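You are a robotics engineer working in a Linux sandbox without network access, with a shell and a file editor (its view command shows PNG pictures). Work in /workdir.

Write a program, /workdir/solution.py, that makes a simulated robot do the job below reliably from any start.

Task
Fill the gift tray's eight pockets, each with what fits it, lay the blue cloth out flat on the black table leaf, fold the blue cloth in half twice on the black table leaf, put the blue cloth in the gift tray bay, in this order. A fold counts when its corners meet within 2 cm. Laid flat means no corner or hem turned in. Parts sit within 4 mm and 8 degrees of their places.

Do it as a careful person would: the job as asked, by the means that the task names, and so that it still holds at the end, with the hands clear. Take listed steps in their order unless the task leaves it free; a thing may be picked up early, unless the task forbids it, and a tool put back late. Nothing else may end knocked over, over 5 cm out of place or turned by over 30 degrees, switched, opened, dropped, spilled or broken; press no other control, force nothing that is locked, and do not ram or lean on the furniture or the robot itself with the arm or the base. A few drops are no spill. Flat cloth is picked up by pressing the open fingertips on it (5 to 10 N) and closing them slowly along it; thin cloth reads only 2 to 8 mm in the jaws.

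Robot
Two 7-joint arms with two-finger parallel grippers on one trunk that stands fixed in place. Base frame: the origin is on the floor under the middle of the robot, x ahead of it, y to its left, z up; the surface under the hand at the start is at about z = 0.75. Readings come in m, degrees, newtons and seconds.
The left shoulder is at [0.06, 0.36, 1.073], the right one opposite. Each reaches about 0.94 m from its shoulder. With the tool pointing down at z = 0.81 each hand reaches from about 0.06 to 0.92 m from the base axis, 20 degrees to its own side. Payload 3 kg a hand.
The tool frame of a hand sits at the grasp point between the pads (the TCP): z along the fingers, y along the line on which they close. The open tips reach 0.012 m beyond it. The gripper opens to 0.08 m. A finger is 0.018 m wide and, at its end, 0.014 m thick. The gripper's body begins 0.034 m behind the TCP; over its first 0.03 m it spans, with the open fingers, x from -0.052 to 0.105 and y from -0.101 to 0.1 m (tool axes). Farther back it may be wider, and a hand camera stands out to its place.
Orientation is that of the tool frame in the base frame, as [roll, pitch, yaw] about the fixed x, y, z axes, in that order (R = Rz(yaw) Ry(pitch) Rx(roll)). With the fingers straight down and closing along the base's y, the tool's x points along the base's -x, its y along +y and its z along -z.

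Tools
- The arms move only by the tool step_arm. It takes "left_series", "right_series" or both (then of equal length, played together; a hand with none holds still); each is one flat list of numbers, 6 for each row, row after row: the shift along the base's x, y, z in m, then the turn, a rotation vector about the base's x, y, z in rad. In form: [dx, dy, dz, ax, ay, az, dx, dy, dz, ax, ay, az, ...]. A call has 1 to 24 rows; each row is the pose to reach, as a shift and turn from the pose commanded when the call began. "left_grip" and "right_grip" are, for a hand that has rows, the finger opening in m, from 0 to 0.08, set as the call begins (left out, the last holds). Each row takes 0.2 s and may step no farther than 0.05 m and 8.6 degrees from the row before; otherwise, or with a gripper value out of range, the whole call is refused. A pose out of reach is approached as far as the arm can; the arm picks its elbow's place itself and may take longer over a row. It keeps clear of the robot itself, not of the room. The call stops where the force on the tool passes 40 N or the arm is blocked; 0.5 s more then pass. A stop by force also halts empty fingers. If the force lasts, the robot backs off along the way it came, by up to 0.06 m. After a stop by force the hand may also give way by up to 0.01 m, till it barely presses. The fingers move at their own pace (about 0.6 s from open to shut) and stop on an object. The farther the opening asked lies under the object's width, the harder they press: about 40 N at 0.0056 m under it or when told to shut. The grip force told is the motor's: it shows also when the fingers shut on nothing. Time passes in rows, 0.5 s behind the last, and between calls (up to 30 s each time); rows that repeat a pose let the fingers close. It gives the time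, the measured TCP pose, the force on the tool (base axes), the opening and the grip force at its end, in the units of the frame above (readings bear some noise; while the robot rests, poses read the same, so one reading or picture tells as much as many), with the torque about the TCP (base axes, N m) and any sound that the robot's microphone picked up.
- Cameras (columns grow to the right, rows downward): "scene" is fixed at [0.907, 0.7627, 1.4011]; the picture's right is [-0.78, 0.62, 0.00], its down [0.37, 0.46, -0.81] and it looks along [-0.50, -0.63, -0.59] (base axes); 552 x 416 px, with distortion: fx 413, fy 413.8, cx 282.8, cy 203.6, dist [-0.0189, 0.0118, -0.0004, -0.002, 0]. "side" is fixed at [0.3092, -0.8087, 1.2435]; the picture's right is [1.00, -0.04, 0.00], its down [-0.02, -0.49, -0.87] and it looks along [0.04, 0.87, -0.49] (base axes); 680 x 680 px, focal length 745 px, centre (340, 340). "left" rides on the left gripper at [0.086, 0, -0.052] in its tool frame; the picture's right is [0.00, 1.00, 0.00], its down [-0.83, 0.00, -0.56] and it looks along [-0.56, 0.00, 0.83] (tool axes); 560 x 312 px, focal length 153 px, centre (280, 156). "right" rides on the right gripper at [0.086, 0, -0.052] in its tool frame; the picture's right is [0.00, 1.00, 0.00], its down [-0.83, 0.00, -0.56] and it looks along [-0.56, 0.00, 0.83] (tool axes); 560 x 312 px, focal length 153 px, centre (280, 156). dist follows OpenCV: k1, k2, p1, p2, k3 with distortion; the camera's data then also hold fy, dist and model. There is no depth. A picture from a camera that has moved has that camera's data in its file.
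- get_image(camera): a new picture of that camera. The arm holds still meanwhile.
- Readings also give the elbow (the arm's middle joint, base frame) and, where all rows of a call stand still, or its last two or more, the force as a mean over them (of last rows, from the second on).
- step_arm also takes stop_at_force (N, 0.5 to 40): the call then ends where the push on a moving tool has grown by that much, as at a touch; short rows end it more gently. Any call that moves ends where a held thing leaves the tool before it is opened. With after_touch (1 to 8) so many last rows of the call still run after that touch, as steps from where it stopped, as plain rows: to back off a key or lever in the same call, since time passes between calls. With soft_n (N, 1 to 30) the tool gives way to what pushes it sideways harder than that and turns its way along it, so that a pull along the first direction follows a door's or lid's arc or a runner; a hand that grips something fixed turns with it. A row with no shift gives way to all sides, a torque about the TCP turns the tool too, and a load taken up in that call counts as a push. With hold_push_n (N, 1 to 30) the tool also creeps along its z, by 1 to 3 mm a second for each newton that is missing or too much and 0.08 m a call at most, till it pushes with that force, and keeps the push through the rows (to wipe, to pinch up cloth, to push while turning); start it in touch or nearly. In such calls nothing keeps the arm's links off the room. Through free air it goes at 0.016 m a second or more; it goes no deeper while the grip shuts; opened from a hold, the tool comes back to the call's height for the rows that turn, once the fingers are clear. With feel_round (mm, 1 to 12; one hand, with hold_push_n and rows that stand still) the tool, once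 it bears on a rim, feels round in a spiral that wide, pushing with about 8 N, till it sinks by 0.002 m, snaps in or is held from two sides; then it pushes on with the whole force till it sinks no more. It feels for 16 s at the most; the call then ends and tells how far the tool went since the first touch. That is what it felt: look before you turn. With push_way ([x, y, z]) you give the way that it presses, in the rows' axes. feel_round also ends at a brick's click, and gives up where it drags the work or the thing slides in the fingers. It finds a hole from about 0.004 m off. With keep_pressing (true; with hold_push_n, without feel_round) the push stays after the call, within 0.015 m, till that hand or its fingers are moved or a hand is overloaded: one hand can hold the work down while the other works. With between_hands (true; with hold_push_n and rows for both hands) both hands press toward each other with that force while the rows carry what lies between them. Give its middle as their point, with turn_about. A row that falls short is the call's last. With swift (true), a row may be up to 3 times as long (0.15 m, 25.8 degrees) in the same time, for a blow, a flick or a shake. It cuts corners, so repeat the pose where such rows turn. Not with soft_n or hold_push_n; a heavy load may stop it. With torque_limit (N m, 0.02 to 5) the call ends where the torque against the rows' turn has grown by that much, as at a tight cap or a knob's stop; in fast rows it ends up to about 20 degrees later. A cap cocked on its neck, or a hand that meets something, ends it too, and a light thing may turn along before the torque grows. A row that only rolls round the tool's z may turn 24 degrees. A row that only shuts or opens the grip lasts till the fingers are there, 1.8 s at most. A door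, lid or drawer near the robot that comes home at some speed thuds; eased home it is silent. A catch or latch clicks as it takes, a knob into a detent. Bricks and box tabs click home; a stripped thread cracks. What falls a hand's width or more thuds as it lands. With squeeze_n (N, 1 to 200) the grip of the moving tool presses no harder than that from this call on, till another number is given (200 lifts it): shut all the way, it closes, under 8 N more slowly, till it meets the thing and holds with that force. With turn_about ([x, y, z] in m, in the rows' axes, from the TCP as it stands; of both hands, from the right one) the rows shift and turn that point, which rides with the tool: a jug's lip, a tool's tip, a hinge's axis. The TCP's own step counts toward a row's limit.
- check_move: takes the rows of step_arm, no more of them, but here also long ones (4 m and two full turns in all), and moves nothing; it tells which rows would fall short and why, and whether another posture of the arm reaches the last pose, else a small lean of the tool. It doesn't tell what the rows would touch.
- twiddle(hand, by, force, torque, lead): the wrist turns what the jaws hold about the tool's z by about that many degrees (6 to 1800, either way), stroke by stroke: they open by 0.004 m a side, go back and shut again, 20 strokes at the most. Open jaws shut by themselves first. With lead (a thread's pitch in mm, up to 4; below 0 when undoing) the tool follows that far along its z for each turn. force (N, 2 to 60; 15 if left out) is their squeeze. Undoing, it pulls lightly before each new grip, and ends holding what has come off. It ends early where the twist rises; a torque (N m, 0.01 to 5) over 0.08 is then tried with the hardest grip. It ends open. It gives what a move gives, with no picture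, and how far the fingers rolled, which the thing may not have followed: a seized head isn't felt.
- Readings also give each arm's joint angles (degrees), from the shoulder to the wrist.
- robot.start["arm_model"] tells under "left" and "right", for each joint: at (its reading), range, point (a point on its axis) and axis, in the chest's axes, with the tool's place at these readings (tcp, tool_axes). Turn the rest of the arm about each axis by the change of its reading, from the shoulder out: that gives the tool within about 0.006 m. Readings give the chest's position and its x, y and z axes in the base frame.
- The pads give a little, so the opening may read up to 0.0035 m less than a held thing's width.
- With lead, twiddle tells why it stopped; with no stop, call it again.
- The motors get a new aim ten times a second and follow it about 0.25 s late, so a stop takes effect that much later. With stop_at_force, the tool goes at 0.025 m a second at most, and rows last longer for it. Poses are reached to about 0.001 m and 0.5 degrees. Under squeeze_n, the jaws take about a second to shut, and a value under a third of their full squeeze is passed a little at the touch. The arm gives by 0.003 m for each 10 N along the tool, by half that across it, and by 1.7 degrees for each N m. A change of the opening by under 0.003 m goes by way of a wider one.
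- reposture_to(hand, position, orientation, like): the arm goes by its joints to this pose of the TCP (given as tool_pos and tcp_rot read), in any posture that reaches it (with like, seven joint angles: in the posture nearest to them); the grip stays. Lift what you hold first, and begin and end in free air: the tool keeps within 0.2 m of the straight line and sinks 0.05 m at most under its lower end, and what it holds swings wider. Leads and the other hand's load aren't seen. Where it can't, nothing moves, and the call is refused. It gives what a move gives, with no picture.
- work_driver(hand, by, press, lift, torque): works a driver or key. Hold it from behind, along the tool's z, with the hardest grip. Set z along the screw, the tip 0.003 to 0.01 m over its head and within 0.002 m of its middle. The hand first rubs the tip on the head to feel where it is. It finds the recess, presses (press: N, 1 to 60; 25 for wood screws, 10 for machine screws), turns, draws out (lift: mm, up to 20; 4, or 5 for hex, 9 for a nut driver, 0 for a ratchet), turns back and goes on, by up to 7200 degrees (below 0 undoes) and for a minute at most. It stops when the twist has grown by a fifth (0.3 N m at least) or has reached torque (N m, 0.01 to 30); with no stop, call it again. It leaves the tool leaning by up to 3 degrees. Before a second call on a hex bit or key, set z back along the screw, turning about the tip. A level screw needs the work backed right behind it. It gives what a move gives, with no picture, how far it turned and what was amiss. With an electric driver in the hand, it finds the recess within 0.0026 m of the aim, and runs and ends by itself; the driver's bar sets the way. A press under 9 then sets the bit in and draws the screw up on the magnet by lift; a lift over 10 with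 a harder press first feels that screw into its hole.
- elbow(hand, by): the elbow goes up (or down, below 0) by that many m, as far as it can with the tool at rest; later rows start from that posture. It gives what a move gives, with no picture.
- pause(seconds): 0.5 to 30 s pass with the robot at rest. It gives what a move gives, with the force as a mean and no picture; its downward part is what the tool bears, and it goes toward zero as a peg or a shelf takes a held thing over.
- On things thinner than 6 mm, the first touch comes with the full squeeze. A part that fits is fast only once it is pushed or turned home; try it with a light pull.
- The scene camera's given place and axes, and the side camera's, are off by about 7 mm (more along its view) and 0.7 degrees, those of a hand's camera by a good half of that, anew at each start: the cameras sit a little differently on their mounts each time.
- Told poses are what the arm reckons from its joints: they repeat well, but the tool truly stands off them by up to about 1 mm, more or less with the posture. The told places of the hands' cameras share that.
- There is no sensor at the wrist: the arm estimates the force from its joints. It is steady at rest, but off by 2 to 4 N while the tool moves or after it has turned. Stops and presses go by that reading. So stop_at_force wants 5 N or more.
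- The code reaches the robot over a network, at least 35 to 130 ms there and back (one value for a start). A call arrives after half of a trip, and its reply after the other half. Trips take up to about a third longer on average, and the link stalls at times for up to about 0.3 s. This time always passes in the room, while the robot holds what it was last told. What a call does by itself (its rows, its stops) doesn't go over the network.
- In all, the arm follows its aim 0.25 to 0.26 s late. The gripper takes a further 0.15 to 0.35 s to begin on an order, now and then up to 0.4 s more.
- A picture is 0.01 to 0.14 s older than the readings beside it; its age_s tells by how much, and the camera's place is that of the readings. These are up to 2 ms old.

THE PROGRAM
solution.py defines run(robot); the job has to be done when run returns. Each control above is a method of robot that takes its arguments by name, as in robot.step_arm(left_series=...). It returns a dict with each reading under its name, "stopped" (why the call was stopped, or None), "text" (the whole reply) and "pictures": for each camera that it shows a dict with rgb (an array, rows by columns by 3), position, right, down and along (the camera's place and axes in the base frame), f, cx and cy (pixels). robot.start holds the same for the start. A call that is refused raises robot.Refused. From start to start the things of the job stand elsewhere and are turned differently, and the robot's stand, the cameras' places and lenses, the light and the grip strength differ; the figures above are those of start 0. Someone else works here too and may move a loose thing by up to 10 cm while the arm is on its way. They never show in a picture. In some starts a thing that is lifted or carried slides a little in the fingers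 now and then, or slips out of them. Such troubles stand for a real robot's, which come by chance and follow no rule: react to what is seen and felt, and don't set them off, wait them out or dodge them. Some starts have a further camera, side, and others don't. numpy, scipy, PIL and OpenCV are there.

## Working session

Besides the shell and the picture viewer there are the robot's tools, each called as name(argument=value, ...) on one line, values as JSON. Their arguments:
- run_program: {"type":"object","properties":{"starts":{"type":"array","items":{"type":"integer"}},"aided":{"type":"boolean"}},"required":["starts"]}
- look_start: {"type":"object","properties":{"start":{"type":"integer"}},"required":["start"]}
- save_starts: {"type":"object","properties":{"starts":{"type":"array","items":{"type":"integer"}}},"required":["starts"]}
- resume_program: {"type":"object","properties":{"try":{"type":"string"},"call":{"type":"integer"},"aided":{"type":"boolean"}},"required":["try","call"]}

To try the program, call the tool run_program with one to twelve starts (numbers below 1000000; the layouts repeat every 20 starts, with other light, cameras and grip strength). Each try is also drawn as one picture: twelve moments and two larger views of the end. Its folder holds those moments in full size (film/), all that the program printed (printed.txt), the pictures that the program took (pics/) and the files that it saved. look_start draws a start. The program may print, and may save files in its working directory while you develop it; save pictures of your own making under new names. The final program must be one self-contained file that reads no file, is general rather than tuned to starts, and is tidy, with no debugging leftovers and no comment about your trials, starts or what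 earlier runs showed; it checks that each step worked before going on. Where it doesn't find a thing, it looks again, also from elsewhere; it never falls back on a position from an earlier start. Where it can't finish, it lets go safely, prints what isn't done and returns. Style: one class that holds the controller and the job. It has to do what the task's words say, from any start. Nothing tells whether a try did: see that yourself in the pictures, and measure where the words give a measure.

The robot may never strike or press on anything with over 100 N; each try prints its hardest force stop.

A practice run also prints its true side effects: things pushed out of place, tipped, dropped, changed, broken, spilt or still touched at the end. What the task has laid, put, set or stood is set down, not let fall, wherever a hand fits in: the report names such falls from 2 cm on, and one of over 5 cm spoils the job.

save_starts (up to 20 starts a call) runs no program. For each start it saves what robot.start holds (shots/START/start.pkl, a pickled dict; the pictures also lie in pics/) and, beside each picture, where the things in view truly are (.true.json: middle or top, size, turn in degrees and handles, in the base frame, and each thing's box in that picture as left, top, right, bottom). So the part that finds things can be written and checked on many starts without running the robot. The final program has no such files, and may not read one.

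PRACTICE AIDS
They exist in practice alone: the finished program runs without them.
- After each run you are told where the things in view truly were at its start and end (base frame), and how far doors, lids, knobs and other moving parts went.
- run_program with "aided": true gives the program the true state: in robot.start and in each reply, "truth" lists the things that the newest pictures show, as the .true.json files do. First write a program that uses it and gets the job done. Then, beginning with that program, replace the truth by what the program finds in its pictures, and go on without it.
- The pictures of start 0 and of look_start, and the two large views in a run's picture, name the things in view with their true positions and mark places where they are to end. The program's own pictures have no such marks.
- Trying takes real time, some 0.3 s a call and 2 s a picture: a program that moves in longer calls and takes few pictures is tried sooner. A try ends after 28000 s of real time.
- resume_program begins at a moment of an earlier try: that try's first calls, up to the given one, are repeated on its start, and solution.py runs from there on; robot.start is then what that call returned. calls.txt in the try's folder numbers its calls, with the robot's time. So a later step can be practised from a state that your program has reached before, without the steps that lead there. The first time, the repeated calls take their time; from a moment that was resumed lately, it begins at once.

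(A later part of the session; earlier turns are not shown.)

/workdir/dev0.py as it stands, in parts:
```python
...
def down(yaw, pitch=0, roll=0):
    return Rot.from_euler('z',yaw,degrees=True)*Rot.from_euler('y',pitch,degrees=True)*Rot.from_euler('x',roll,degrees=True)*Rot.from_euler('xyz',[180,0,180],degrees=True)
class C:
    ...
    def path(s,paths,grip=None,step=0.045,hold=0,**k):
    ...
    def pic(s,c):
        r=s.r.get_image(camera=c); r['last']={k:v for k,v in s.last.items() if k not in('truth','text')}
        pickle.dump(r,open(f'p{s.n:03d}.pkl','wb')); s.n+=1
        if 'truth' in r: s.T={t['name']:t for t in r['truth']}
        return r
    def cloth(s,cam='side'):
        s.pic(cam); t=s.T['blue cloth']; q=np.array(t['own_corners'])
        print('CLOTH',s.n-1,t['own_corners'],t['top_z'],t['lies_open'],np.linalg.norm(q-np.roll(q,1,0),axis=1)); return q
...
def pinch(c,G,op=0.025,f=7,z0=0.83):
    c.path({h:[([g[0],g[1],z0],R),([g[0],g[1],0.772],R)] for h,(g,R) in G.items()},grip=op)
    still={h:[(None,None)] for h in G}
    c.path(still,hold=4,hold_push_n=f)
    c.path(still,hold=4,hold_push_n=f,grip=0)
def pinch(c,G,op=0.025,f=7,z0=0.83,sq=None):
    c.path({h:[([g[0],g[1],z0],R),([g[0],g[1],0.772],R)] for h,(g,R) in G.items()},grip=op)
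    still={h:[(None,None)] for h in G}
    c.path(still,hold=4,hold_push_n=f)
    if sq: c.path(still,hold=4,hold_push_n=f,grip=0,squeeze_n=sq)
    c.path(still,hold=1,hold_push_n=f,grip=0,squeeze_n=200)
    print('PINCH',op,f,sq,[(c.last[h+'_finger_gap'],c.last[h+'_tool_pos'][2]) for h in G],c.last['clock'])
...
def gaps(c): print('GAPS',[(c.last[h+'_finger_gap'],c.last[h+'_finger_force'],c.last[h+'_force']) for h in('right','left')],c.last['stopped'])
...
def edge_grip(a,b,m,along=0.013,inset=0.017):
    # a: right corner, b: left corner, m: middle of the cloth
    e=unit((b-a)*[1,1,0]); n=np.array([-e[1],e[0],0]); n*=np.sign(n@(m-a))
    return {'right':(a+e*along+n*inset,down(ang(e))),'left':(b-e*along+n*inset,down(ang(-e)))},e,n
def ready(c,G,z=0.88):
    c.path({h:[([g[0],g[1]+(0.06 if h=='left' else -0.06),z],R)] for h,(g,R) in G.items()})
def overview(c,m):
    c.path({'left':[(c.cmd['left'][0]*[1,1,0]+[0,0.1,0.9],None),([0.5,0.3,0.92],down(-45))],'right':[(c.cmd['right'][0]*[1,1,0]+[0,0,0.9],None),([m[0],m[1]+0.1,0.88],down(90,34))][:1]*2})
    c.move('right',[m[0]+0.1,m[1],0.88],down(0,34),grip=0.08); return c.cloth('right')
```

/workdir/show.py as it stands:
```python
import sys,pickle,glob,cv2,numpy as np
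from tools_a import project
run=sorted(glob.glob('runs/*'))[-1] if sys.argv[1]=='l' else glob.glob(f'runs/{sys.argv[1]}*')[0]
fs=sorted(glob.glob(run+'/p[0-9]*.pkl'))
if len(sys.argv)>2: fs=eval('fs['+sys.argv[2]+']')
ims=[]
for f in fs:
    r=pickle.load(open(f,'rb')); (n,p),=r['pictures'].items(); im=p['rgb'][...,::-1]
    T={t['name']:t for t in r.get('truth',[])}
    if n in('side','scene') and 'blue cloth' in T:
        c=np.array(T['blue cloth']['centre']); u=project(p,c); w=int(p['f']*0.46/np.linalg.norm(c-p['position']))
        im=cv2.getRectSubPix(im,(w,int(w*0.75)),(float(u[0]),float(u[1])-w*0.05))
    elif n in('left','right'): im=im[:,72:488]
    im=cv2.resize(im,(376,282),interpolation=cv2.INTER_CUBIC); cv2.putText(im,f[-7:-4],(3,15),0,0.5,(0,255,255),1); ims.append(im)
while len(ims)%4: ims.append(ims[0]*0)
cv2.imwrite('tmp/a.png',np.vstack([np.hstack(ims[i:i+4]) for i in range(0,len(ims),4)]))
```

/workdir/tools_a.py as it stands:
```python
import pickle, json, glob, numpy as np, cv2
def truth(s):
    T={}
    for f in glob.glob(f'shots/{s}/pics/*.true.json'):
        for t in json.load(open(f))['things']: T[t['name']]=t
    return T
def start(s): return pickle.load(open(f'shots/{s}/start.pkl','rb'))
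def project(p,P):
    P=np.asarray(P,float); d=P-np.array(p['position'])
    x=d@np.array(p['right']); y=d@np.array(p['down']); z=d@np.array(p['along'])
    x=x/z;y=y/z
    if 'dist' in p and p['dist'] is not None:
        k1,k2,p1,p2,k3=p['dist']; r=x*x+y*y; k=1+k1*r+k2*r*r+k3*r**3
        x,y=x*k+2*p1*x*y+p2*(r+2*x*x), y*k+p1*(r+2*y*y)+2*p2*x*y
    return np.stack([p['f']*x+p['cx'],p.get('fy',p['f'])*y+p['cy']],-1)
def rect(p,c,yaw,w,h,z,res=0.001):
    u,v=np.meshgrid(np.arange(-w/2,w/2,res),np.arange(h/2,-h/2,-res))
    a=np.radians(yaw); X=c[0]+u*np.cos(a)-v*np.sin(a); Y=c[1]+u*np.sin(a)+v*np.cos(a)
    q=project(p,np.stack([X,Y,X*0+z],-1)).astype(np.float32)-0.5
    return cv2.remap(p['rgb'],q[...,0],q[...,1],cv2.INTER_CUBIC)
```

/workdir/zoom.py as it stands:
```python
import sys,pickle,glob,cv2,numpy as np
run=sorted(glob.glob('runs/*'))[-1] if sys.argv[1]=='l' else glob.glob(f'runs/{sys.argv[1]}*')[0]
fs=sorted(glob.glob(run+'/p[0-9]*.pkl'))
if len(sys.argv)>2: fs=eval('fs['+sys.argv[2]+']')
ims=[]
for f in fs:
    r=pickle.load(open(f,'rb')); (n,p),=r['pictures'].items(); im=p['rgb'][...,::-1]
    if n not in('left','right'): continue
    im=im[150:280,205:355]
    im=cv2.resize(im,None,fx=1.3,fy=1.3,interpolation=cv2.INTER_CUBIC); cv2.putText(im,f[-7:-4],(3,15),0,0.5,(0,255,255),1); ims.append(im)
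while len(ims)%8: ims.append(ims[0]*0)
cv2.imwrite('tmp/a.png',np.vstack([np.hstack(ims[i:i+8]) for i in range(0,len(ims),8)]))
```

resume_program(try="008_start12", call=33, aided=true)

```text
start 12: the program ran to its end; ended at 144 s after 82 calls; force stops 0; side effects: none; picture: runs/010_start12/film.png
truly, at the start (base frame, m): gift tray middle [0.501, -0.36, 0.758], turned 4.0 degrees; cleaner bottle middle [0.574, 0.398, 0.763], turned -68.0 degrees; mini driver middle [0.422, 0.249, 0.758], turned 171.0 degrees; lens brush middle [0.559, 0.121, 0.759], turned 51.0 degrees; gel pot middle [0.525, 0.209, 0.761], turned -134.0 degrees; pad pot middle [0.589, 0.215, 0.76], turned 103.0 degrees; screw vial middle [0.674, 0.18, 0.763], turned -15.0 degrees; hook box middle [0.663, 0.254, 0.759], turned 111.0 degrees; wax cube middle [0.402, 0.418, 0.761], turned 31.0 degrees; blue cloth middle [0.502, -0.055, 0.764], its own corners [[0.474, 0.041, 0.751], [0.483, -0.073, 0.752], [0.484, -0.156, 0.751], [0.592, 0.008, 0.751]], 34% lying open; black table leaf top [0.518, 0.0, 0.75], turned -90.0 degrees; gift tray bay top [0.497, -0.301, 0.753], turned 4.0 degrees; left temple arm middle [0.75, -0.159, 0.779], turned to -0.0 degrees (shut 85.0, open 0.0); corner tab middle [0.754, 0.212, 0.805], turned to 0.0 degrees (shut 0.0, open 90.0); lid ear middle [0.762, 0.256, 0.804], turned to 0.0 degrees (shut 0.0, open 90.0); box near end wall middle [0.746, 0.166, 0.806], turned to 3.0 degrees (shut 0.0, open 90.0)
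truly, at the end (base frame, m): gift tray middle [0.501, -0.36, 0.758], turned 4.0 degrees; cleaner bottle middle [0.574, 0.398, 0.763], turned -68.0 degrees; mini driver middle [0.422, 0.249, 0.758], turned 171.0 degrees; lens brush middle [0.559, 0.121, 0.759], turned 51.0 degrees; gel pot middle [0.525, 0.209, 0.761], turned -134.0 degrees; pad pot middle [0.589, 0.215, 0.76], turned 103.0 degrees; screw vial middle [0.674, 0.18, 0.763], turned -15.0 degrees; hook box middle [0.663, 0.254, 0.759], turned 111.0 degrees; wax cube middle [0.402, 0.418, 0.761], turned 31.0 degrees; blue cloth middle [0.552, -0.055, 0.753], its own corners [[0.629, 0.077, 0.752], [0.661, -0.159, 0.751], [0.504, -0.177, 0.752], [0.471, 0.06, 0.753]], 75% lying open; black table leaf top [0.518, 0.0, 0.75], turned -90.0 degrees; gift tray bay top [0.497, -0.301, 0.753], turned 4.0 degrees; left temple arm middle [0.75, -0.159, 0.779], turned to -0.0 degrees (shut 85.0, open 0.0); corner tab middle [0.741, 0.116, 0.804], turned to 0.0 degrees (shut 0.0, open 90.0); corner tab middle [0.741, 0.119, 0.807], turned to 5.0 degrees (shut 0.0, open 90.0); box near end wall middle [0.746, 0.166, 0.806], turned to 3.0 degrees (shut 0.0, open 90.0)
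truly, parts that move: left temple arm turns from 85 (shut) to 0 (open) degrees: -0 at the start, -0 to -0 on the way, -0 at the end; corner tab turns from 0 (shut) to 90 (open) degrees: 0 at the start, 0 to 0 on the way, 0 at the end; lid ear turns from 0 (shut) to 90 (open) degrees: 0 at the start, 0 to 0 on the way, 0 at the end; box near end wall turns from 0 (shut) to 90 (open) degrees: 3 at the start, 0 to 3 on the way, 3 at the end; corner tab turns from 0 (shut) to 90 (open) degrees: 0 at the start, 0 to 0 on the way, 0 at the end; corner tab turns from 0 (shut) to 90 (open) degrees: 5 at the start, 5 to 5 on the way, 5 at the end; box near end wall turns from 0 (shut) to 90 (open) degrees: 3 at the start, 3 to 3 on the way, 3 at the end; box near end wall turns from 0 (shut) to 90 (open) degrees: 0 at the start, 0 to 0 on the way, 0 at the end
CLOTH 0 [[0.617, 0.078, 0.751], [0.625, -0.166, 0.751], [0.41, -0.166, 0.766], [0.428, 0.063, 0.752]] 0.772 0.84 [0.1896 0.2441 0.2155 0.2301]
PINCH 0.03 7 0.001 [(0.0022, 8.7, 0.7634), (0.0022, 6.7, 0.7637)] 58.9
CLOTH 4 [[0.619, 0.079, 0.751], [0.632, -0.165, 0.751], [0.457, -0.171, 0.753], [0.441, 0.067, 0.753]] 0.765 0.82 [0.1784 0.2443 0.1751 0.2385]
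PINCH 0.036 7 0.001 [(0.002, 30.9, 0.7636), (0.0018, 41.8, 0.7637)] 72.5
CLOTH 8 [[0.62, 0.079, 0.751], [0.636, -0.164, 0.751], [0.466, -0.174, 0.752], [0.444, 0.064, 0.753]] 0.764 0.81 [0.1766 0.2435 0.1703 0.239 ]
PINCH 0.044 7 0.001 [(0.0022, 42.0, 0.7636), (0.0018, 42.0, 0.7636)] 81.6
CLOTH 12 [[0.612, 0.081, 0.751], [0.639, -0.163, 0.751], [0.484, -0.177, 0.752], [0.449, 0.06, 0.753]] 0.772 0.75 [0.1644 0.2455 0.1556 0.2396]
PINCH 0.03 7 0.001 [(0.0018, 41.8, 0.7635), (0.0022, 5.8, 0.7636)] 94.8
CLOTH 16 [[0.618, 0.082, 0.751], [0.644, -0.161, 0.751], [0.482, -0.177, 0.752], [0.449, 0.06, 0.753]] 0.764 0.77 [0.1704 0.2444 0.1628 0.2393]
PINCH 0.03 3 0.001 [(0.0022, 10.4, 0.7639), (0.0017, 42.2, 0.7667)] 106.8
CLOTH 20 [[0.626, 0.081, 0.751], [0.649, -0.161, 0.751], [0.485, -0.178, 0.752], [0.449, 0.059, 0.753]] 0.765 0.79 [0.1784 0.2431 0.1649 0.2397]
PINCH 0.036 7 0.001 [(0.0021, 33.2, 0.7635), (0.0083, 9.1, 0.7636)] 118.5
CLOTH 24 [[0.629, 0.078, 0.757], [0.658, -0.159, 0.751], [0.492, -0.178, 0.752], [0.457, 0.058, 0.753]] 0.767 0.77 [0.1732 0.2388 0.1671 0.2386]
PINCH 0.044 7 0.001 [(0.002, 41.2, 0.7637), (0.0021, 41.9, 0.7635)] 128.3
CLOTH 28 [[0.634, 0.076, 0.758], [0.665, -0.158, 0.751], [0.505, -0.177, 0.752], [0.47, 0.06, 0.752]] 0.765 0.73 [0.1649 0.2361 0.1611 0.2396]
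PINCH 0.03 7 0.001 [(0.0022, 8.5, 0.7635), (0.0022, 12.3, 0.7635)] 140.9
CLOTH 32 [[0.629, 0.077, 0.752], [0.661, -0.159, 0.751], [0.504, -0.177, 0.752], [0.471, 0.06, 0.753]] 0.764 0.75 [0.1589 0.2382 0.158  0.2393]
```

```bash
cd /workdir; python3 zoom.py l; grep PINCH $(ls -d runs/* | tail -1)/printed.txt | head -2
```

```text
PINCH 0.03 7 0.001 [(0.0022, 8.7, 0.7634), (0.0022, 6.7, 0.7637)] 58.9
PINCH 0.036 7 0.001 [(0.002, 30.9, 0.7636), (0.0018, 41.8, 0.7637)] 72.5
```

View /workdir/tmp/a.png

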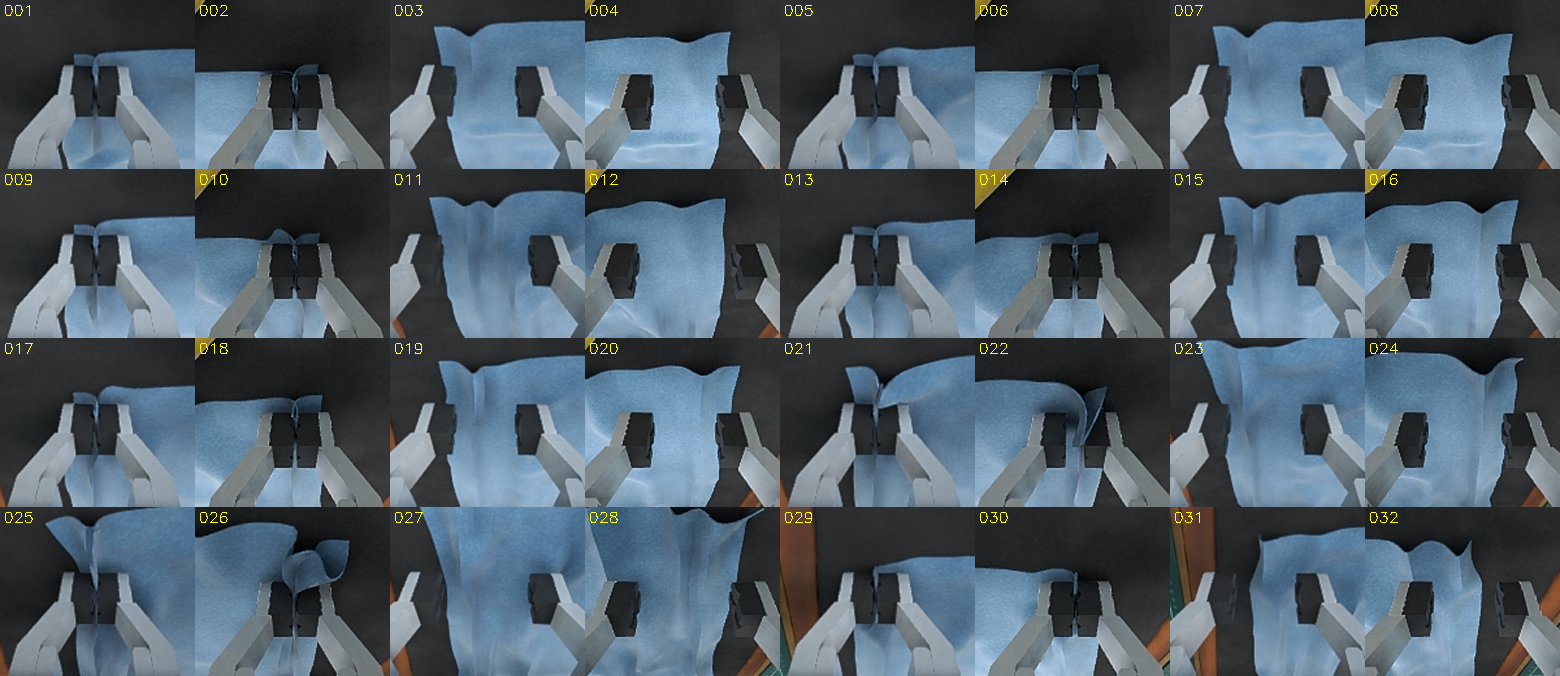

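```bash
cd /workdir; cat > solution.py <<'E'
import sys; sys.path.insert(0,'/workdir')
from dev0 import *
def run(robot):
    c=C(robot); c.v=False
    q=c.cloth(); m=q.mean(0)
    G,e,n=edge_grip(q[1],q[0],m,0.013,0.023); ready(c,G)
    pinch(c,G,op=0.032,z0=0.8)
    w=np.linalg.norm(G['left'][0]-G['right'][0])/2-0.002; y0=-0.05
    def both(L,**k): c.path({h:[([x,y0+s*w,z],down(-90*s)) for x,z in L] for h,s in(('right',-1),('left',1))},**k); gaps(c)
    both([(0.6,0.8),(0.48,1.02),(0.39,1.02)],step=0.03); c.cloth()
    both([(0.43,0.96),(0.60,0.785),(0.62,0.767)],step=0.02); c.cloth()
    both([(0.62,0.767)],grip=0.032,hold=1);c.pic('right')
    both([(0.62,0.85)]); q=c.cloth()
    q=overview(c,q.mean(0)); m=q.mean(0)
    G,e,n=edge_grip(q[1],q[0],m,0.013,0.023); ready(c,G)
    pinch(c,G,op=0.032,z0=0.8)
    L=(q[2]+q[3]-q[0]-q[1])@n/2
    D=L-0.023-0.012
    P={h:[(c.cmd[h][0]+n*D*(1-np.cos(t))/2+Z*(0.08*np.sin(t)+0.008*t/np.pi),None) for t in np.linspace(0,np.pi,16)[1:]] for h in G}
    c.path({h:P[h][:8] for h in G}); c.cloth()
    c.path({h:P[h][8:] for h in G}); c.cloth(); c.pic('right')
    c.path({h:[(None,None)] for h in G},grip=0.032); c.pic('right')
    c.path({h:[(c.cmd[h][0]+Z*0.06,None)] for h in G}); c.cloth()
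    overview(c,m)
E
```

```text
(no output)
```

resume_program(try="008_start12", call=33, aided=true)

```text
start 12: the program ran to its end; ended at 103 s after 32 calls; force stops 0; side effects: none; picture: runs/011_start12/film.png
truly, at the start (base frame, m): gift tray middle [0.501, -0.36, 0.758], turned 4.0 degrees; cleaner bottle middle [0.574, 0.398, 0.763], turned -68.0 degrees; mini driver middle [0.422, 0.249, 0.758], turned 171.0 degrees; lens brush middle [0.559, 0.121, 0.759], turned 51.0 degrees; gel pot middle [0.525, 0.209, 0.761], turned -134.0 degrees; pad pot middle [0.589, 0.215, 0.76], turned 103.0 degrees; screw vial middle [0.674, 0.18, 0.763], turned -15.0 degrees; hook box middle [0.663, 0.254, 0.759], turned 111.0 degrees; wax cube middle [0.402, 0.418, 0.761], turned 31.0 degrees; blue cloth middle [0.502, -0.055, 0.764], its own corners [[0.474, 0.041, 0.751], [0.483, -0.073, 0.752], [0.484, -0.156, 0.751], [0.592, 0.008, 0.751]], 34% lying open; black table leaf top [0.518, 0.0, 0.75], turned -90.0 degrees; gift tray bay top [0.497, -0.301, 0.753], turned 4.0 degrees; left temple arm middle [0.75, -0.159, 0.779], turned to -0.0 degrees (shut 85.0, open 0.0); corner tab middle [0.754, 0.212, 0.805], turned to 0.0 degrees (shut 0.0, open 90.0); lid ear middle [0.762, 0.256, 0.804], turned to 0.0 degrees (shut 0.0, open 90.0); box near end wall middle [0.746, 0.166, 0.806], turned to 3.0 degrees (shut 0.0, open 90.0)
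truly, at the end (base frame, m): gift tray middle [0.501, -0.36, 0.758], turned 4.0 degrees; cleaner bottle middle [0.574, 0.398, 0.763], turned -68.0 degrees; mini driver middle [0.422, 0.249, 0.758], turned 171.0 degrees; lens brush middle [0.559, 0.121, 0.759], turned 51.0 degrees; gel pot middle [0.525, 0.209, 0.761], turned -134.0 degrees; pad pot middle [0.589, 0.215, 0.76], turned 103.0 degrees; screw vial middle [0.674, 0.18, 0.763], turned -15.0 degrees; hook box middle [0.663, 0.254, 0.759], turned 111.0 degrees; wax cube middle [0.402, 0.418, 0.761], turned 31.0 degrees; blue cloth middle [0.47, -0.049, 0.755], its own corners [[0.459, 0.076, 0.759], [0.472, -0.145, 0.753], [0.439, -0.172, 0.759], [0.434, 0.07, 0.751]], 35% lying open; black table leaf top [0.518, 0.0, 0.75], turned -90.0 degrees; gift tray bay top [0.497, -0.301, 0.753], turned 4.0 degrees; left temple arm middle [0.75, -0.159, 0.779], turned to -0.0 degrees (shut 85.0, open 0.0); corner tab middle [0.741, 0.116, 0.804], turned to 0.0 degrees (shut 0.0, open 90.0); corner tab middle [0.741, 0.119, 0.807], turned to 5.0 degrees (shut 0.0, open 90.0); box near end wall middle [0.745, 0.164, 0.803], turned to 0.0 degrees (shut 0.0, open 90.0)
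truly, parts that move: left temple arm turns from 85 (shut) to 0 (open) degrees: -0 at the start, -0 to -0 on the way, -0 at the end; corner tab turns from 0 (shut) to 90 (open) degrees: 0 at the start, 0 to 0 on the way, 0 at the end; lid ear turns from 0 (shut) to 90 (open) degrees: 0 at the start, 0 to 0 on the way, 0 at the end; box near end wall turns from 0 (shut) to 90 (open) degrees: 3 at the start, 0 to 3 on the way, 0 at the end; corner tab turns from 0 (shut) to 90 (open) degrees: 0 at the start, 0 to 0 on the way, 0 at the end; corner tab turns from 0 (shut) to 90 (open) degrees: 5 at the start, 5 to 5 on the way, 5 at the end; box near end wall turns from 0 (shut) to 90 (open) degrees: 3 at the start, 3 to 3 on the way, 3 at the end; box near end wall turns from 0 (shut) to 90 (open) degrees: 0 at the start, 0 to 0 on the way, 0 at the end
CLOTH 0 [[0.617, 0.078, 0.751], [0.625, -0.166, 0.751], [0.41, -0.166, 0.766], [0.428, 0.063, 0.752]] 0.772 0.84 [0.1896 0.2441 0.2155 0.2301]
PINCH 0.032 7 0.001 [(0.0018, 42.2, 0.7636), (0.0022, 11.1, 0.7636)] 59.7
GAPS [(0.0018, 42.3, [-0.9, 2.9, 0.1]), (0.0022, 12.1, [1.0, 1.5, -1.3])] None
CLOTH 1 [[0.392, 0.071, 0.991], [0.391, -0.17, 0.993], [0.371, -0.173, 0.813], [0.355, 0.063, 0.797]] 1.017 0.12 [0.1977 0.241  0.1811 0.2371]
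GAPS [(0.0018, 42.2, [-0.6, 3.6, 2.7]), (0.0022, 11.3, [-1.8, 2.0, 0.2])] None
CLOTH 2 [[0.631, 0.069, 0.751], [0.614, -0.163, 0.75], [0.448, -0.171, 0.763], [0.421, 0.066, 0.751]] 0.774 0.82 [0.21   0.2326 0.1667 0.2388]
GAPS [(0.0318, 0.1, [-0.8, 3.5, 1.4]), (0.0322, 0.1, [-0.8, 1.3, -0.8])] None
GAPS [(0.0318, 0.0, [-1.3, 2.8, 0.9]), (0.0322, 0.0, [-1.4, 1.3, -0.6])] None
CLOTH 4 [[0.641, 0.068, 0.751], [0.623, -0.168, 0.757], [0.447, -0.171, 0.763], [0.421, 0.066, 0.751]] 0.772 0.87 [0.22   0.2368 0.1761 0.2387]
CLOTH 5 [[0.641, 0.068, 0.751], [0.623, -0.168, 0.757], [0.447, -0.171, 0.763], [0.421, 0.066, 0.751]] 0.772 0.87 [0.22   0.2368 0.1761 0.2387]
PINCH 0.032 7 0.001 [(0.0018, 42.2, 0.7643), (0.0031, 11.7, 0.7634)] 90.2
CLOTH 6 [[0.527, 0.074, 0.833], [0.513, -0.153, 0.786], [0.448, -0.169, 0.765], [0.434, 0.07, 0.751]] 0.846 0.42 [0.1241 0.2322 0.0702 0.2398]
CLOTH 7 [[0.456, 0.078, 0.76], [0.466, -0.147, 0.752], [0.435, -0.171, 0.751], [0.435, 0.071, 0.751]] 0.777 0.34 [0.0239 0.2254 0.0392 0.242 ]
CLOTH 10 [[0.459, 0.076, 0.759], [0.472, -0.145, 0.753], [0.439, -0.172, 0.759], [0.434, 0.07, 0.751]] 0.774 0.35 [0.0269 0.2215 0.0431 0.2422]
CLOTH 11 [[0.459, 0.076, 0.759], [0.472, -0.145, 0.753], [0.439, -0.172, 0.759], [0.434, 0.07, 0.751]] 0.774 0.35 [0.0269 0.2215 0.0431 0.2422]
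```

```bash
cd /workdir; python3 show.py l; cat $(ls -d runs/* | tail -1)/calls.txt | tail -32 | tr '\n' ';'
```

```text
34 47.0 s get_image;35 50.5 s step_arm;36 52.4 s step_arm;37 53.9 s step_arm;38 59.7 s step_arm;39 63.2 s step_arm;40 63.3 s get_image;41 67.7 s step_arm;42 67.9 s get_image;43 69.3 s step_arm;44 69.5 s get_image;45 70.7 s step_arm;46 70.8 s get_image;47 73.2 s step_arm;48 76.3 s step_arm;49 76.4 s get_image;50 80.2 s step_arm;51 82.9 s step_arm;52 84.3 s step_arm;53 90.2 s step_arm;54 92.4 s step_arm;55 92.5 s get_image;56 94.6 s step_arm;57 94.7 s get_image;58 94.9 s get_image;59 96.1 s step_arm;60 96.2 s get_image;61 97.4 s step_arm;62 97.6 s get_image;63 100.2 s step_arm;64 103.3 s step_arm;65 103.4 s get_image;
```

View /workdir/tmp/a.png

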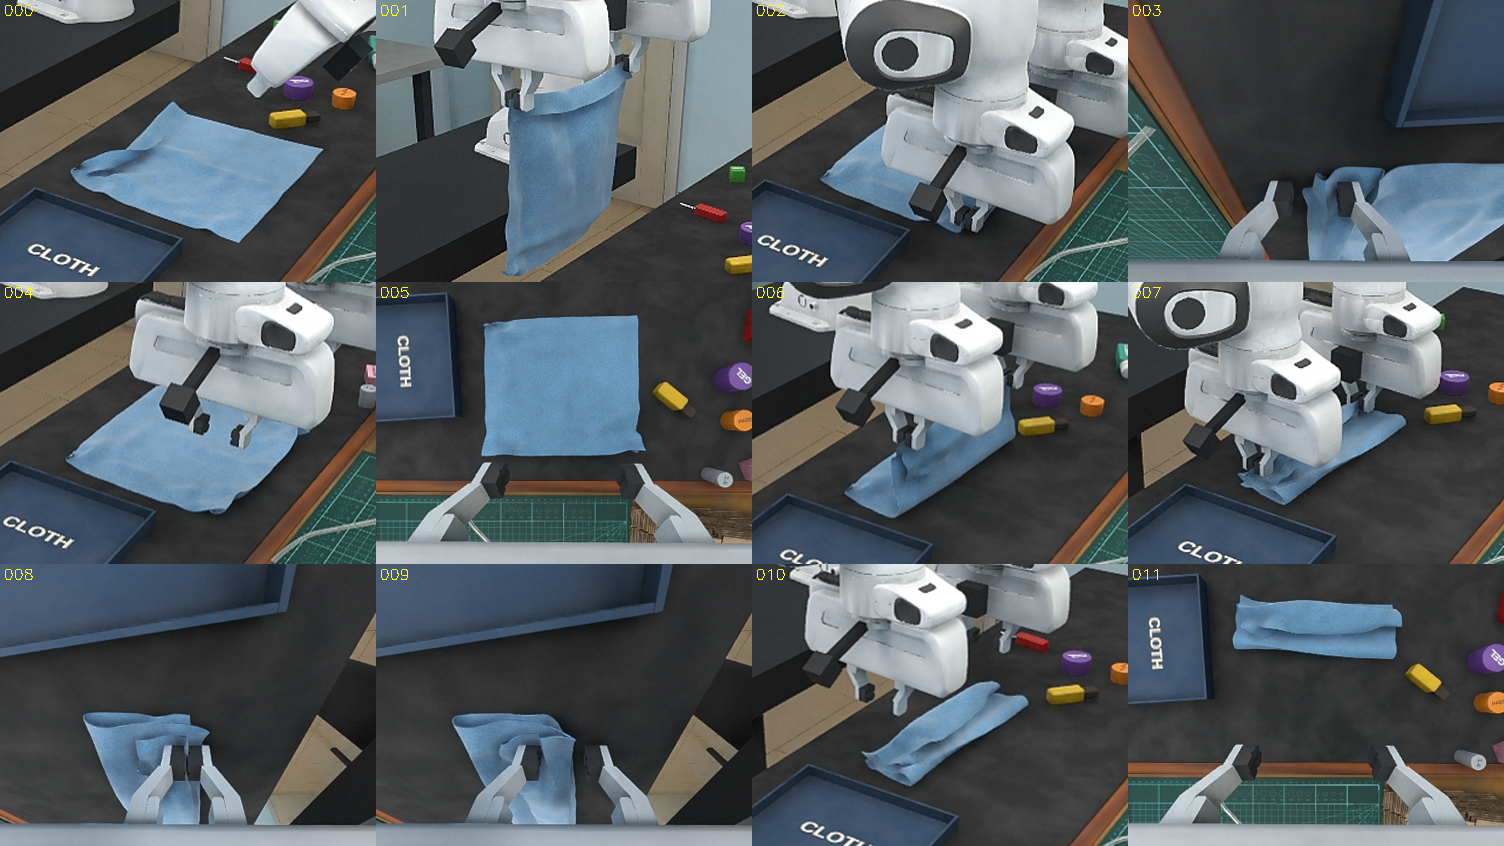

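```bash
cd /workdir; cat >> dev0.py <<'E'
def pinch(c,G,op=0.03,f=7,z0=0.83,shut=0.001,sq=6):
    c.path({h:[([g[0],g[1],z0],R),([g[0],g[1],max(0.769,g[2]+0.018)],R)] for h,(g,R) in G.items()},grip=op)
    still={h:[(None,None)] for h in G}
    c.path(still,hold=3,hold_push_n=f); t=c.last['clock']
    c.path(still,hold=1,hold_push_n=f,grip=shut,squeeze_n=sq)
    print('PINCH',op,f,shut,sq,[(c.last[h+'_finger_gap'],c.last[h+'_finger_force'],c.last[h+'_tool_pos'][2]) for h in G],round(c.last['clock']-t,1))
E
cat > solution.py <<'E'
import sys; sys.path.insert(0,'/workdir')
from dev0 import *
def run(robot):
    c=C(robot); c.v=False
    q=c.cloth(); m=q.mean(0)
    G,e,n=edge_grip(q[1],q[0],m); ready(c,G)
    for op,inset,shut,sq,f in ((0.03,0.008,0.001,6,6),(0.03,0.022,0,5,6),(0.03,0.022,0.001,9,6),(0.03,0.022,0.0015,200,6),(0.03,0.022,0.0015,3,5),(0.03,0.022,0,10,6)):
        G,e,n=edge_grip(q[1],q[0],m,0.011,inset)
        pinch(c,G,op=op,f=f,z0=0.785,shut=shut,sq=sq); c.pic('right'); c.pic('left')
        c.path({h:[(c.cmd[h][0]+Z*0.008,None)] for h in G},hold=3); gaps(c)
        c.path({h:[(None,None)] for h in G},grip=op)
        c.path({h:[(c.cmd[h][0]+Z*0.02,None)] for h in G}); c.pic('right'); c.pic('left'); q=np.array(c.T['blue cloth']['own_corners'])
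E
```

```text
(no output)
```

resume_program(try="008_start12", call=33, aided=true)

```text
start 12: the program ran to its end; ended at 114 s after 62 calls; force stops 0; side effects: none; picture: runs/012_start12/film.png
truly, at the start (base frame, m): gift tray middle [0.501, -0.36, 0.758], turned 4.0 degrees; cleaner bottle middle [0.574, 0.398, 0.763], turned -68.0 degrees; mini driver middle [0.422, 0.249, 0.758], turned 171.0 degrees; lens brush middle [0.559, 0.121, 0.759], turned 51.0 degrees; gel pot middle [0.525, 0.209, 0.761], turned -134.0 degrees; pad pot middle [0.589, 0.215, 0.76], turned 103.0 degrees; screw vial middle [0.674, 0.18, 0.763], turned -15.0 degrees; hook box middle [0.663, 0.254, 0.759], turned 111.0 degrees; wax cube middle [0.402, 0.418, 0.761], turned 31.0 degrees; blue cloth middle [0.502, -0.055, 0.764], its own corners [[0.474, 0.041, 0.751], [0.483, -0.073, 0.752], [0.484, -0.156, 0.751], [0.592, 0.008, 0.751]], 34% lying open; black table leaf top [0.518, 0.0, 0.75], turned -90.0 degrees; gift tray bay top [0.497, -0.301, 0.753], turned 4.0 degrees; left temple arm middle [0.75, -0.159, 0.779], turned to -0.0 degrees (shut 85.0, open 0.0); corner tab middle [0.754, 0.212, 0.805], turned to 0.0 degrees (shut 0.0, open 90.0); lid ear middle [0.762, 0.256, 0.804], turned to 0.0 degrees (shut 0.0, open 90.0); box near end wall middle [0.746, 0.166, 0.806], turned to 3.0 degrees (shut 0.0, open 90.0)
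truly, at the end (base frame, m): gift tray middle [0.501, -0.36, 0.758], turned 4.0 degrees; cleaner bottle middle [0.574, 0.398, 0.763], turned -68.0 degrees; mini driver middle [0.422, 0.249, 0.758], turned 171.0 degrees; lens brush middle [0.559, 0.121, 0.759], turned 51.0 degrees; gel pot middle [0.525, 0.209, 0.761], turned -134.0 degrees; pad pot middle [0.589, 0.215, 0.76], turned 103.0 degrees; screw vial middle [0.674, 0.18, 0.763], turned -15.0 degrees; hook box middle [0.663, 0.254, 0.759], turned 111.0 degrees; wax cube middle [0.402, 0.418, 0.761], turned 31.0 degrees; blue cloth middle [0.543, -0.062, 0.752], its own corners [[0.625, 0.081, 0.76], [0.673, -0.153, 0.751], [0.507, -0.19, 0.752], [0.442, 0.04, 0.752]], 82% lying open; black table leaf top [0.518, 0.0, 0.75], turned -90.0 degrees; gift tray bay top [0.497, -0.301, 0.753], turned 4.0 degrees; left temple arm middle [0.75, -0.159, 0.779], turned to -0.0 degrees (shut 85.0, open 0.0); corner tab middle [0.741, 0.116, 0.804], turned to 0.0 degrees (shut 0.0, open 90.0); corner tab middle [0.741, 0.119, 0.807], turned to 5.0 degrees (shut 0.0, open 90.0); box near end wall middle [0.746, 0.166, 0.806], turned to 3.0 degrees (shut 0.0, open 90.0)
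truly, parts that move: left temple arm turns from 85 (shut) to 0 (open) degrees: -0 at the start, -0 to -0 on the way, -0 at the end; corner tab turns from 0 (shut) to 90 (open) degrees: 0 at the start, 0 to 0 on the way, 0 at the end; lid ear turns from 0 (shut) to 90 (open) degrees: 0 at the start, 0 to 0 on the way, 0 at the end; box near end wall turns from 0 (shut) to 90 (open) degrees: 3 at the start, 0 to 3 on the way, 3 at the end; corner tab turns from 0 (shut) to 90 (open) degrees: 0 at the start, 0 to 0 on the way, 0 at the end; corner tab turns from 0 (shut) to 90 (open) degrees: 5 at the start, 5 to 5 on the way, 5 at the end; box near end wall turns from 0 (shut) to 90 (open) degrees: 3 at the start, 3 to 3 on the way, 3 at the end; box near end wall turns from 0 (shut) to 90 (open) degrees: 0 at the start, 0 to 0 on the way, 0 at the end
CLOTH 0 [[0.617, 0.078, 0.751], [0.625, -0.166, 0.751], [0.41, -0.166, 0.766], [0.428, 0.063, 0.752]] 0.772 0.84 [0.1896 0.2441 0.2155 0.2301]
PINCH 0.03 6 0.001 6 [(0.0, 32.7, 0.7636), (0.0021, 8.4, 0.7636)] 3.7
GAPS [(0.0, 32.7, [-0.4, 2.3, 1.0]), (0.0021, 9.5, [0.3, 0.4, -0.1])] None
PINCH 0.03 6 0 5 [(0.0024, 3.9, 0.7637), (0.0, 4.6, 0.7664)] 4.8
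GAPS [(0.0022, 3.8, [-0.8, 4.0, 0.3]), (0.0, 4.4, [-1.5, -0.5, -0.1])] None
PINCH 0.03 6 0.001 9 [(0.0022, 9.9, 0.7636), (0.0, 0.0, 0.766)] 4.2
GAPS [(0.0022, 9.8, [-2.1, 2.7, -0.9]), (0.0, 0.0, [-1.5, 2.1, 0.0])] None
PINCH 0.03 6 0.0015 200 [(0.0018, 42.0, 0.7637), (0.0, 32.1, 0.7636)] 2.6
GAPS [(0.0018, 41.9, [-1.4, 3.7, -0.4]), (0.0, 32.3, [-0.9, 2.6, -0.7])] None
PINCH 0.03 5 0.0015 3 [(0.0021, 20.7, 0.7636), (0.0, 11.1, 0.7659)] 4.0
GAPS [(0.002, 20.7, [-0.5, 1.7, -0.4]), (0.0, 11.3, [-2.0, 1.6, -0.7])] None
PINCH 0.03 6 0 10 [(0.0022, 10.2, 0.7637), (0.0, 0.1, 0.7674)] 3.3
GAPS [(0.0022, 10.2, [-0.4, 2.9, 0.6]), (0.0, 0.2, [-1.0, 1.4, -0.4])] None
```

```bash
cd /workdir; python3 zoom.py l
```

```text
(no output)
```

View /workdir/tmp/a.png

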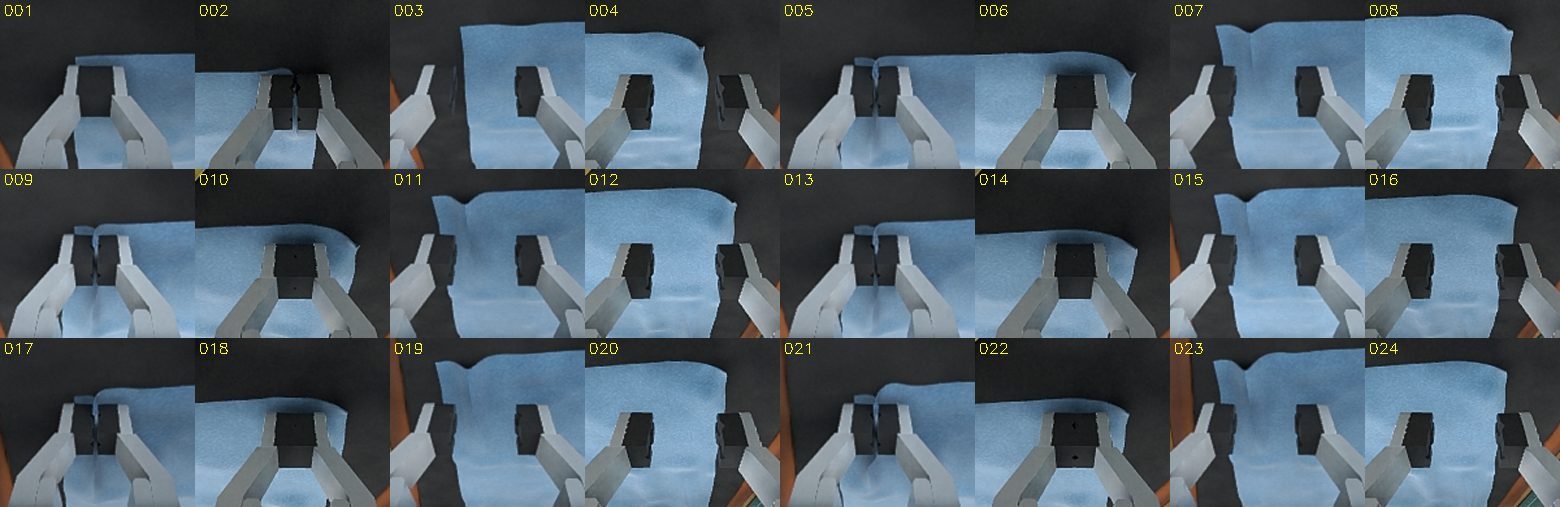

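```bash
cd /workdir; sed -i 's/shut=0.001,sq=6/shut=0,sq=5/' dev0.py; cat > solution.py <<'E'
import sys; sys.path.insert(0,'/workdir')
from dev0 import *
def run(robot):
    c=C(robot); c.v=False
    q=c.cloth(); m=np.array(c.T['blue cloth']['centre'])
    gr=q[2]+[0.016,0.02,0]
    pinch(c,{'right':(gr,down(-5))}); c.pic('right')
    c.path({'right':[(c.cmd['right'][0]+[0,0,0.02],None),(c.cmd['right'][0]+[0,-0.01,0.04],down(60))]}); gaps(c)
    gl=q[3]+[-0.022,-0.016,0]
    c.path({'left':[([gl[0],gl[1]+0.1,0.9],down(-85))]})
    pinch(c,{'left':(gl,down(-85))})
    w=0.098
    c.path({'right':[(c.cmd['right'][0]+[0,0,0.06],None),([0.5,-w,1.03],down(90))],'left':[(c.cmd['left'][0]+[0,0,0.1],None),([0.5,w,1.03],down(-90))]},step=0.03); c.cloth(); gaps(c)
    def both(L,**k): c.path({h:[([x,y0+s*w,z],down(-90*s)) for x,z in L] for h,s in(('right',-1),('left',1))},**k)
    y0=-0.05
    both([(0.66,1.01)],step=0.02)
    both([(0.62,0.96),(0.43,0.78),(0.41,0.767)],step=0.02)
    both([(0.41,0.767)],grip=0.03,hold=2);c.pic('right')
    both([(0.41,0.85)]); q=c.cloth(); m=q.mean(0)
    G,e,n=edge_grip(q[1],q[0],m,0.013,0.023); ready(c,G)
    pinch(c,G,op=0.032,z0=0.8)
    w=np.linalg.norm(G['left'][0]-G['right'][0])/2-0.001
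    both([(0.6,0.8),(0.48,1.02),(0.39,1.02)],step=0.03); c.cloth(); gaps(c)
    both([(0.43,0.96),(0.60,0.785),(0.62,0.767)],step=0.02); c.cloth(); gaps(c)
    both([(0.62,0.767)],grip=0.032,hold=1);c.pic('right')
    both([(0.62,0.85)]); q=c.cloth()
    q=overview(c,q.mean(0)); m=q.mean(0)
E
```

```text
(no output)
```

run_program(starts=[12], aided=true)

```text
start 12: the program ran to its end; ended at 60 s after 33 calls; force stops 0; side effects: none; picture: runs/013_start12/film.png
truly, at the start (base frame, m): gift tray middle [0.501, -0.36, 0.758], turned 4.0 degrees; cleaner bottle middle [0.574, 0.398, 0.763], turned -68.0 degrees; mini driver middle [0.422, 0.249, 0.758], turned 171.0 degrees; lens brush middle [0.559, 0.121, 0.759], turned 51.0 degrees; gel pot middle [0.525, 0.209, 0.761], turned -134.0 degrees; pad pot middle [0.589, 0.215, 0.76], turned 103.0 degrees; screw vial middle [0.674, 0.18, 0.763], turned -15.0 degrees; hook box middle [0.663, 0.254, 0.759], turned 111.0 degrees; wax cube middle [0.402, 0.418, 0.761], turned 31.0 degrees; blue cloth middle [0.502, -0.055, 0.764], its own corners [[0.474, 0.041, 0.751], [0.483, -0.073, 0.752], [0.484, -0.156, 0.751], [0.592, 0.008, 0.751]], 34% lying open; black table leaf top [0.518, 0.0, 0.75], turned -90.0 degrees; gift tray bay top [0.497, -0.301, 0.753], turned 4.0 degrees; left temple arm middle [0.75, -0.159, 0.779], turned to -0.0 degrees (shut 85.0, open 0.0); corner tab middle [0.754, 0.212, 0.805], turned to 0.0 degrees (shut 0.0, open 90.0); lid ear middle [0.762, 0.256, 0.804], turned to 0.0 degrees (shut 0.0, open 90.0); box near end wall middle [0.746, 0.166, 0.806], turned to 3.0 degrees (shut 0.0, open 90.0)
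truly, at the end (base frame, m): gift tray middle [0.501, -0.36, 0.758], turned 4.0 degrees; cleaner bottle middle [0.574, 0.398, 0.763], turned -68.0 degrees; mini driver middle [0.422, 0.249, 0.758], turned 171.0 degrees; lens brush middle [0.559, 0.121, 0.759], turned 51.0 degrees; gel pot middle [0.525, 0.209, 0.761], turned -134.0 degrees; pad pot middle [0.589, 0.215, 0.76], turned 103.0 degrees; screw vial middle [0.674, 0.18, 0.763], turned -15.0 degrees; hook box middle [0.663, 0.254, 0.759], turned 111.0 degrees; wax cube middle [0.402, 0.418, 0.761], turned 31.0 degrees; blue cloth middle [0.548, -0.067, 0.754], its own corners [[0.643, 0.064, 0.751], [0.62, -0.163, 0.758], [0.472, -0.195, 0.764], [0.418, 0.036, 0.751]], 81% lying open; black table leaf top [0.518, 0.0, 0.75], turned -90.0 degrees; gift tray bay top [0.497, -0.301, 0.753], turned 4.0 degrees; left temple arm middle [0.75, -0.159, 0.779], turned to -0.0 degrees (shut 85.0, open 0.0); corner tab middle [0.741, 0.116, 0.804], turned to 0.0 degrees (shut 0.0, open 90.0); corner tab middle [0.741, 0.119, 0.807], turned to 5.0 degrees (shut 0.0, open 90.0); clear glasses middle [0.846, -0.154, 0.775], turned 136.0 degrees
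truly, parts that move: left temple arm turns from 85 (shut) to 0 (open) degrees: -0 at the start, -0 to -0 on the way, -0 at the end; corner tab turns from 0 (shut) to 90 (open) degrees: 0 at the start, 0 to 0 on the way, 0 at the end; lid ear turns from 0 (shut) to 90 (open) degrees: 0 at the start, 0 to 0 on the way, 0 at the end; box near end wall turns from 0 (shut) to 90 (open) degrees: 3 at the start, 3 to 3 on the way, 3 at the end; corner tab turns from 0 (shut) to 90 (open) degrees: 5 at the start, 0 to 5 on the way, 5 at the end; corner tab turns from 0 (shut) to 90 (open) degrees: 0 at the start, 0 to 0 on the way, 0 at the end; right temple arm turns from 88 (shut) to 0 (open) degrees: 0 at the start, 0 to 0 on the way, 0 at the end
CLOTH 0 [[0.474, 0.041, 0.751], [0.483, -0.073, 0.752], [0.484, -0.156, 0.751], [0.592, 0.008, 0.751]] 0.802 0.34 [0.1225 0.1144 0.083  0.1964]
PINCH 0.03 7 0 5 [(0.0017, 21.9, 0.7636)] 3.2
GAPS [(0.0015, 22.1, [-0.4, 2.1, -0.6]), (0.0799, 0.1, [0.8, 1.0, 1.6])] None
PINCH 0.03 7 0 5 [(0.0022, 6.5, 0.7636)] 3.6
CLOTH 2 [[0.523, 0.119, 0.805], [0.475, -0.108, 0.805], [0.5, -0.114, 1.017], [0.505, 0.113, 1.002]] 1.025 0.15 [0.1979 0.232  0.2136 0.2275]
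GAPS [(0.0015, 22.2, [-1.8, 1.5, -0.3]), (0.0022, 6.1, [-0.6, 1.8, 0.3])] None
CLOTH 4 [[0.616, 0.078, 0.751], [0.6, -0.159, 0.751], [0.414, -0.167, 0.764], [0.43, 0.061, 0.752]] 0.773 0.81 [0.1868 0.2375 0.1866 0.2289]
PINCH 0.032 7 0 5 [(0.0022, 6.0, 0.7638), (0.0024, 6.6, 0.7636)] 4.2
CLOTH 5 [[0.393, 0.068, 0.992], [0.387, -0.164, 0.981], [0.362, -0.192, 0.843], [0.368, 0.036, 0.796]] 1.015 0.14 [0.2002 0.2323 0.143  0.2329]
GAPS [(0.0022, 5.9, [-1.4, 3.5, -1.1]), (0.0022, 6.2, [0.4, 1.2, 0.8])] None
CLOTH 6 [[0.629, 0.067, 0.75], [0.618, -0.16, 0.753], [0.472, -0.195, 0.764], [0.418, 0.036, 0.751]] 0.772 0.79 [0.2133 0.2273 0.1505 0.2376]
GAPS [(0.0022, 5.7, [-1.0, 1.6, 0.5]), (0.0022, 5.5, [0.9, 1.0, 0.5])] None
CLOTH 8 [[0.643, 0.064, 0.751], [0.62, -0.163, 0.758], [0.472, -0.195, 0.764], [0.418, 0.036, 0.751]] 0.774 0.81 [0.2267 0.2283 0.1515 0.2376]
CLOTH 9 [[0.643, 0.064, 0.751], [0.62, -0.163, 0.758], [0.472, -0.195, 0.764], [0.418, 0.036, 0.751]] 0.774 0.81 [0.2267 0.2283 0.1515 0.2376]
```

```bash
cd /workdir; python3 show.py l; tail -1 $(ls -d runs/* | tail -1)/calls.txt
```

```text
33 60.4 s get_image
```

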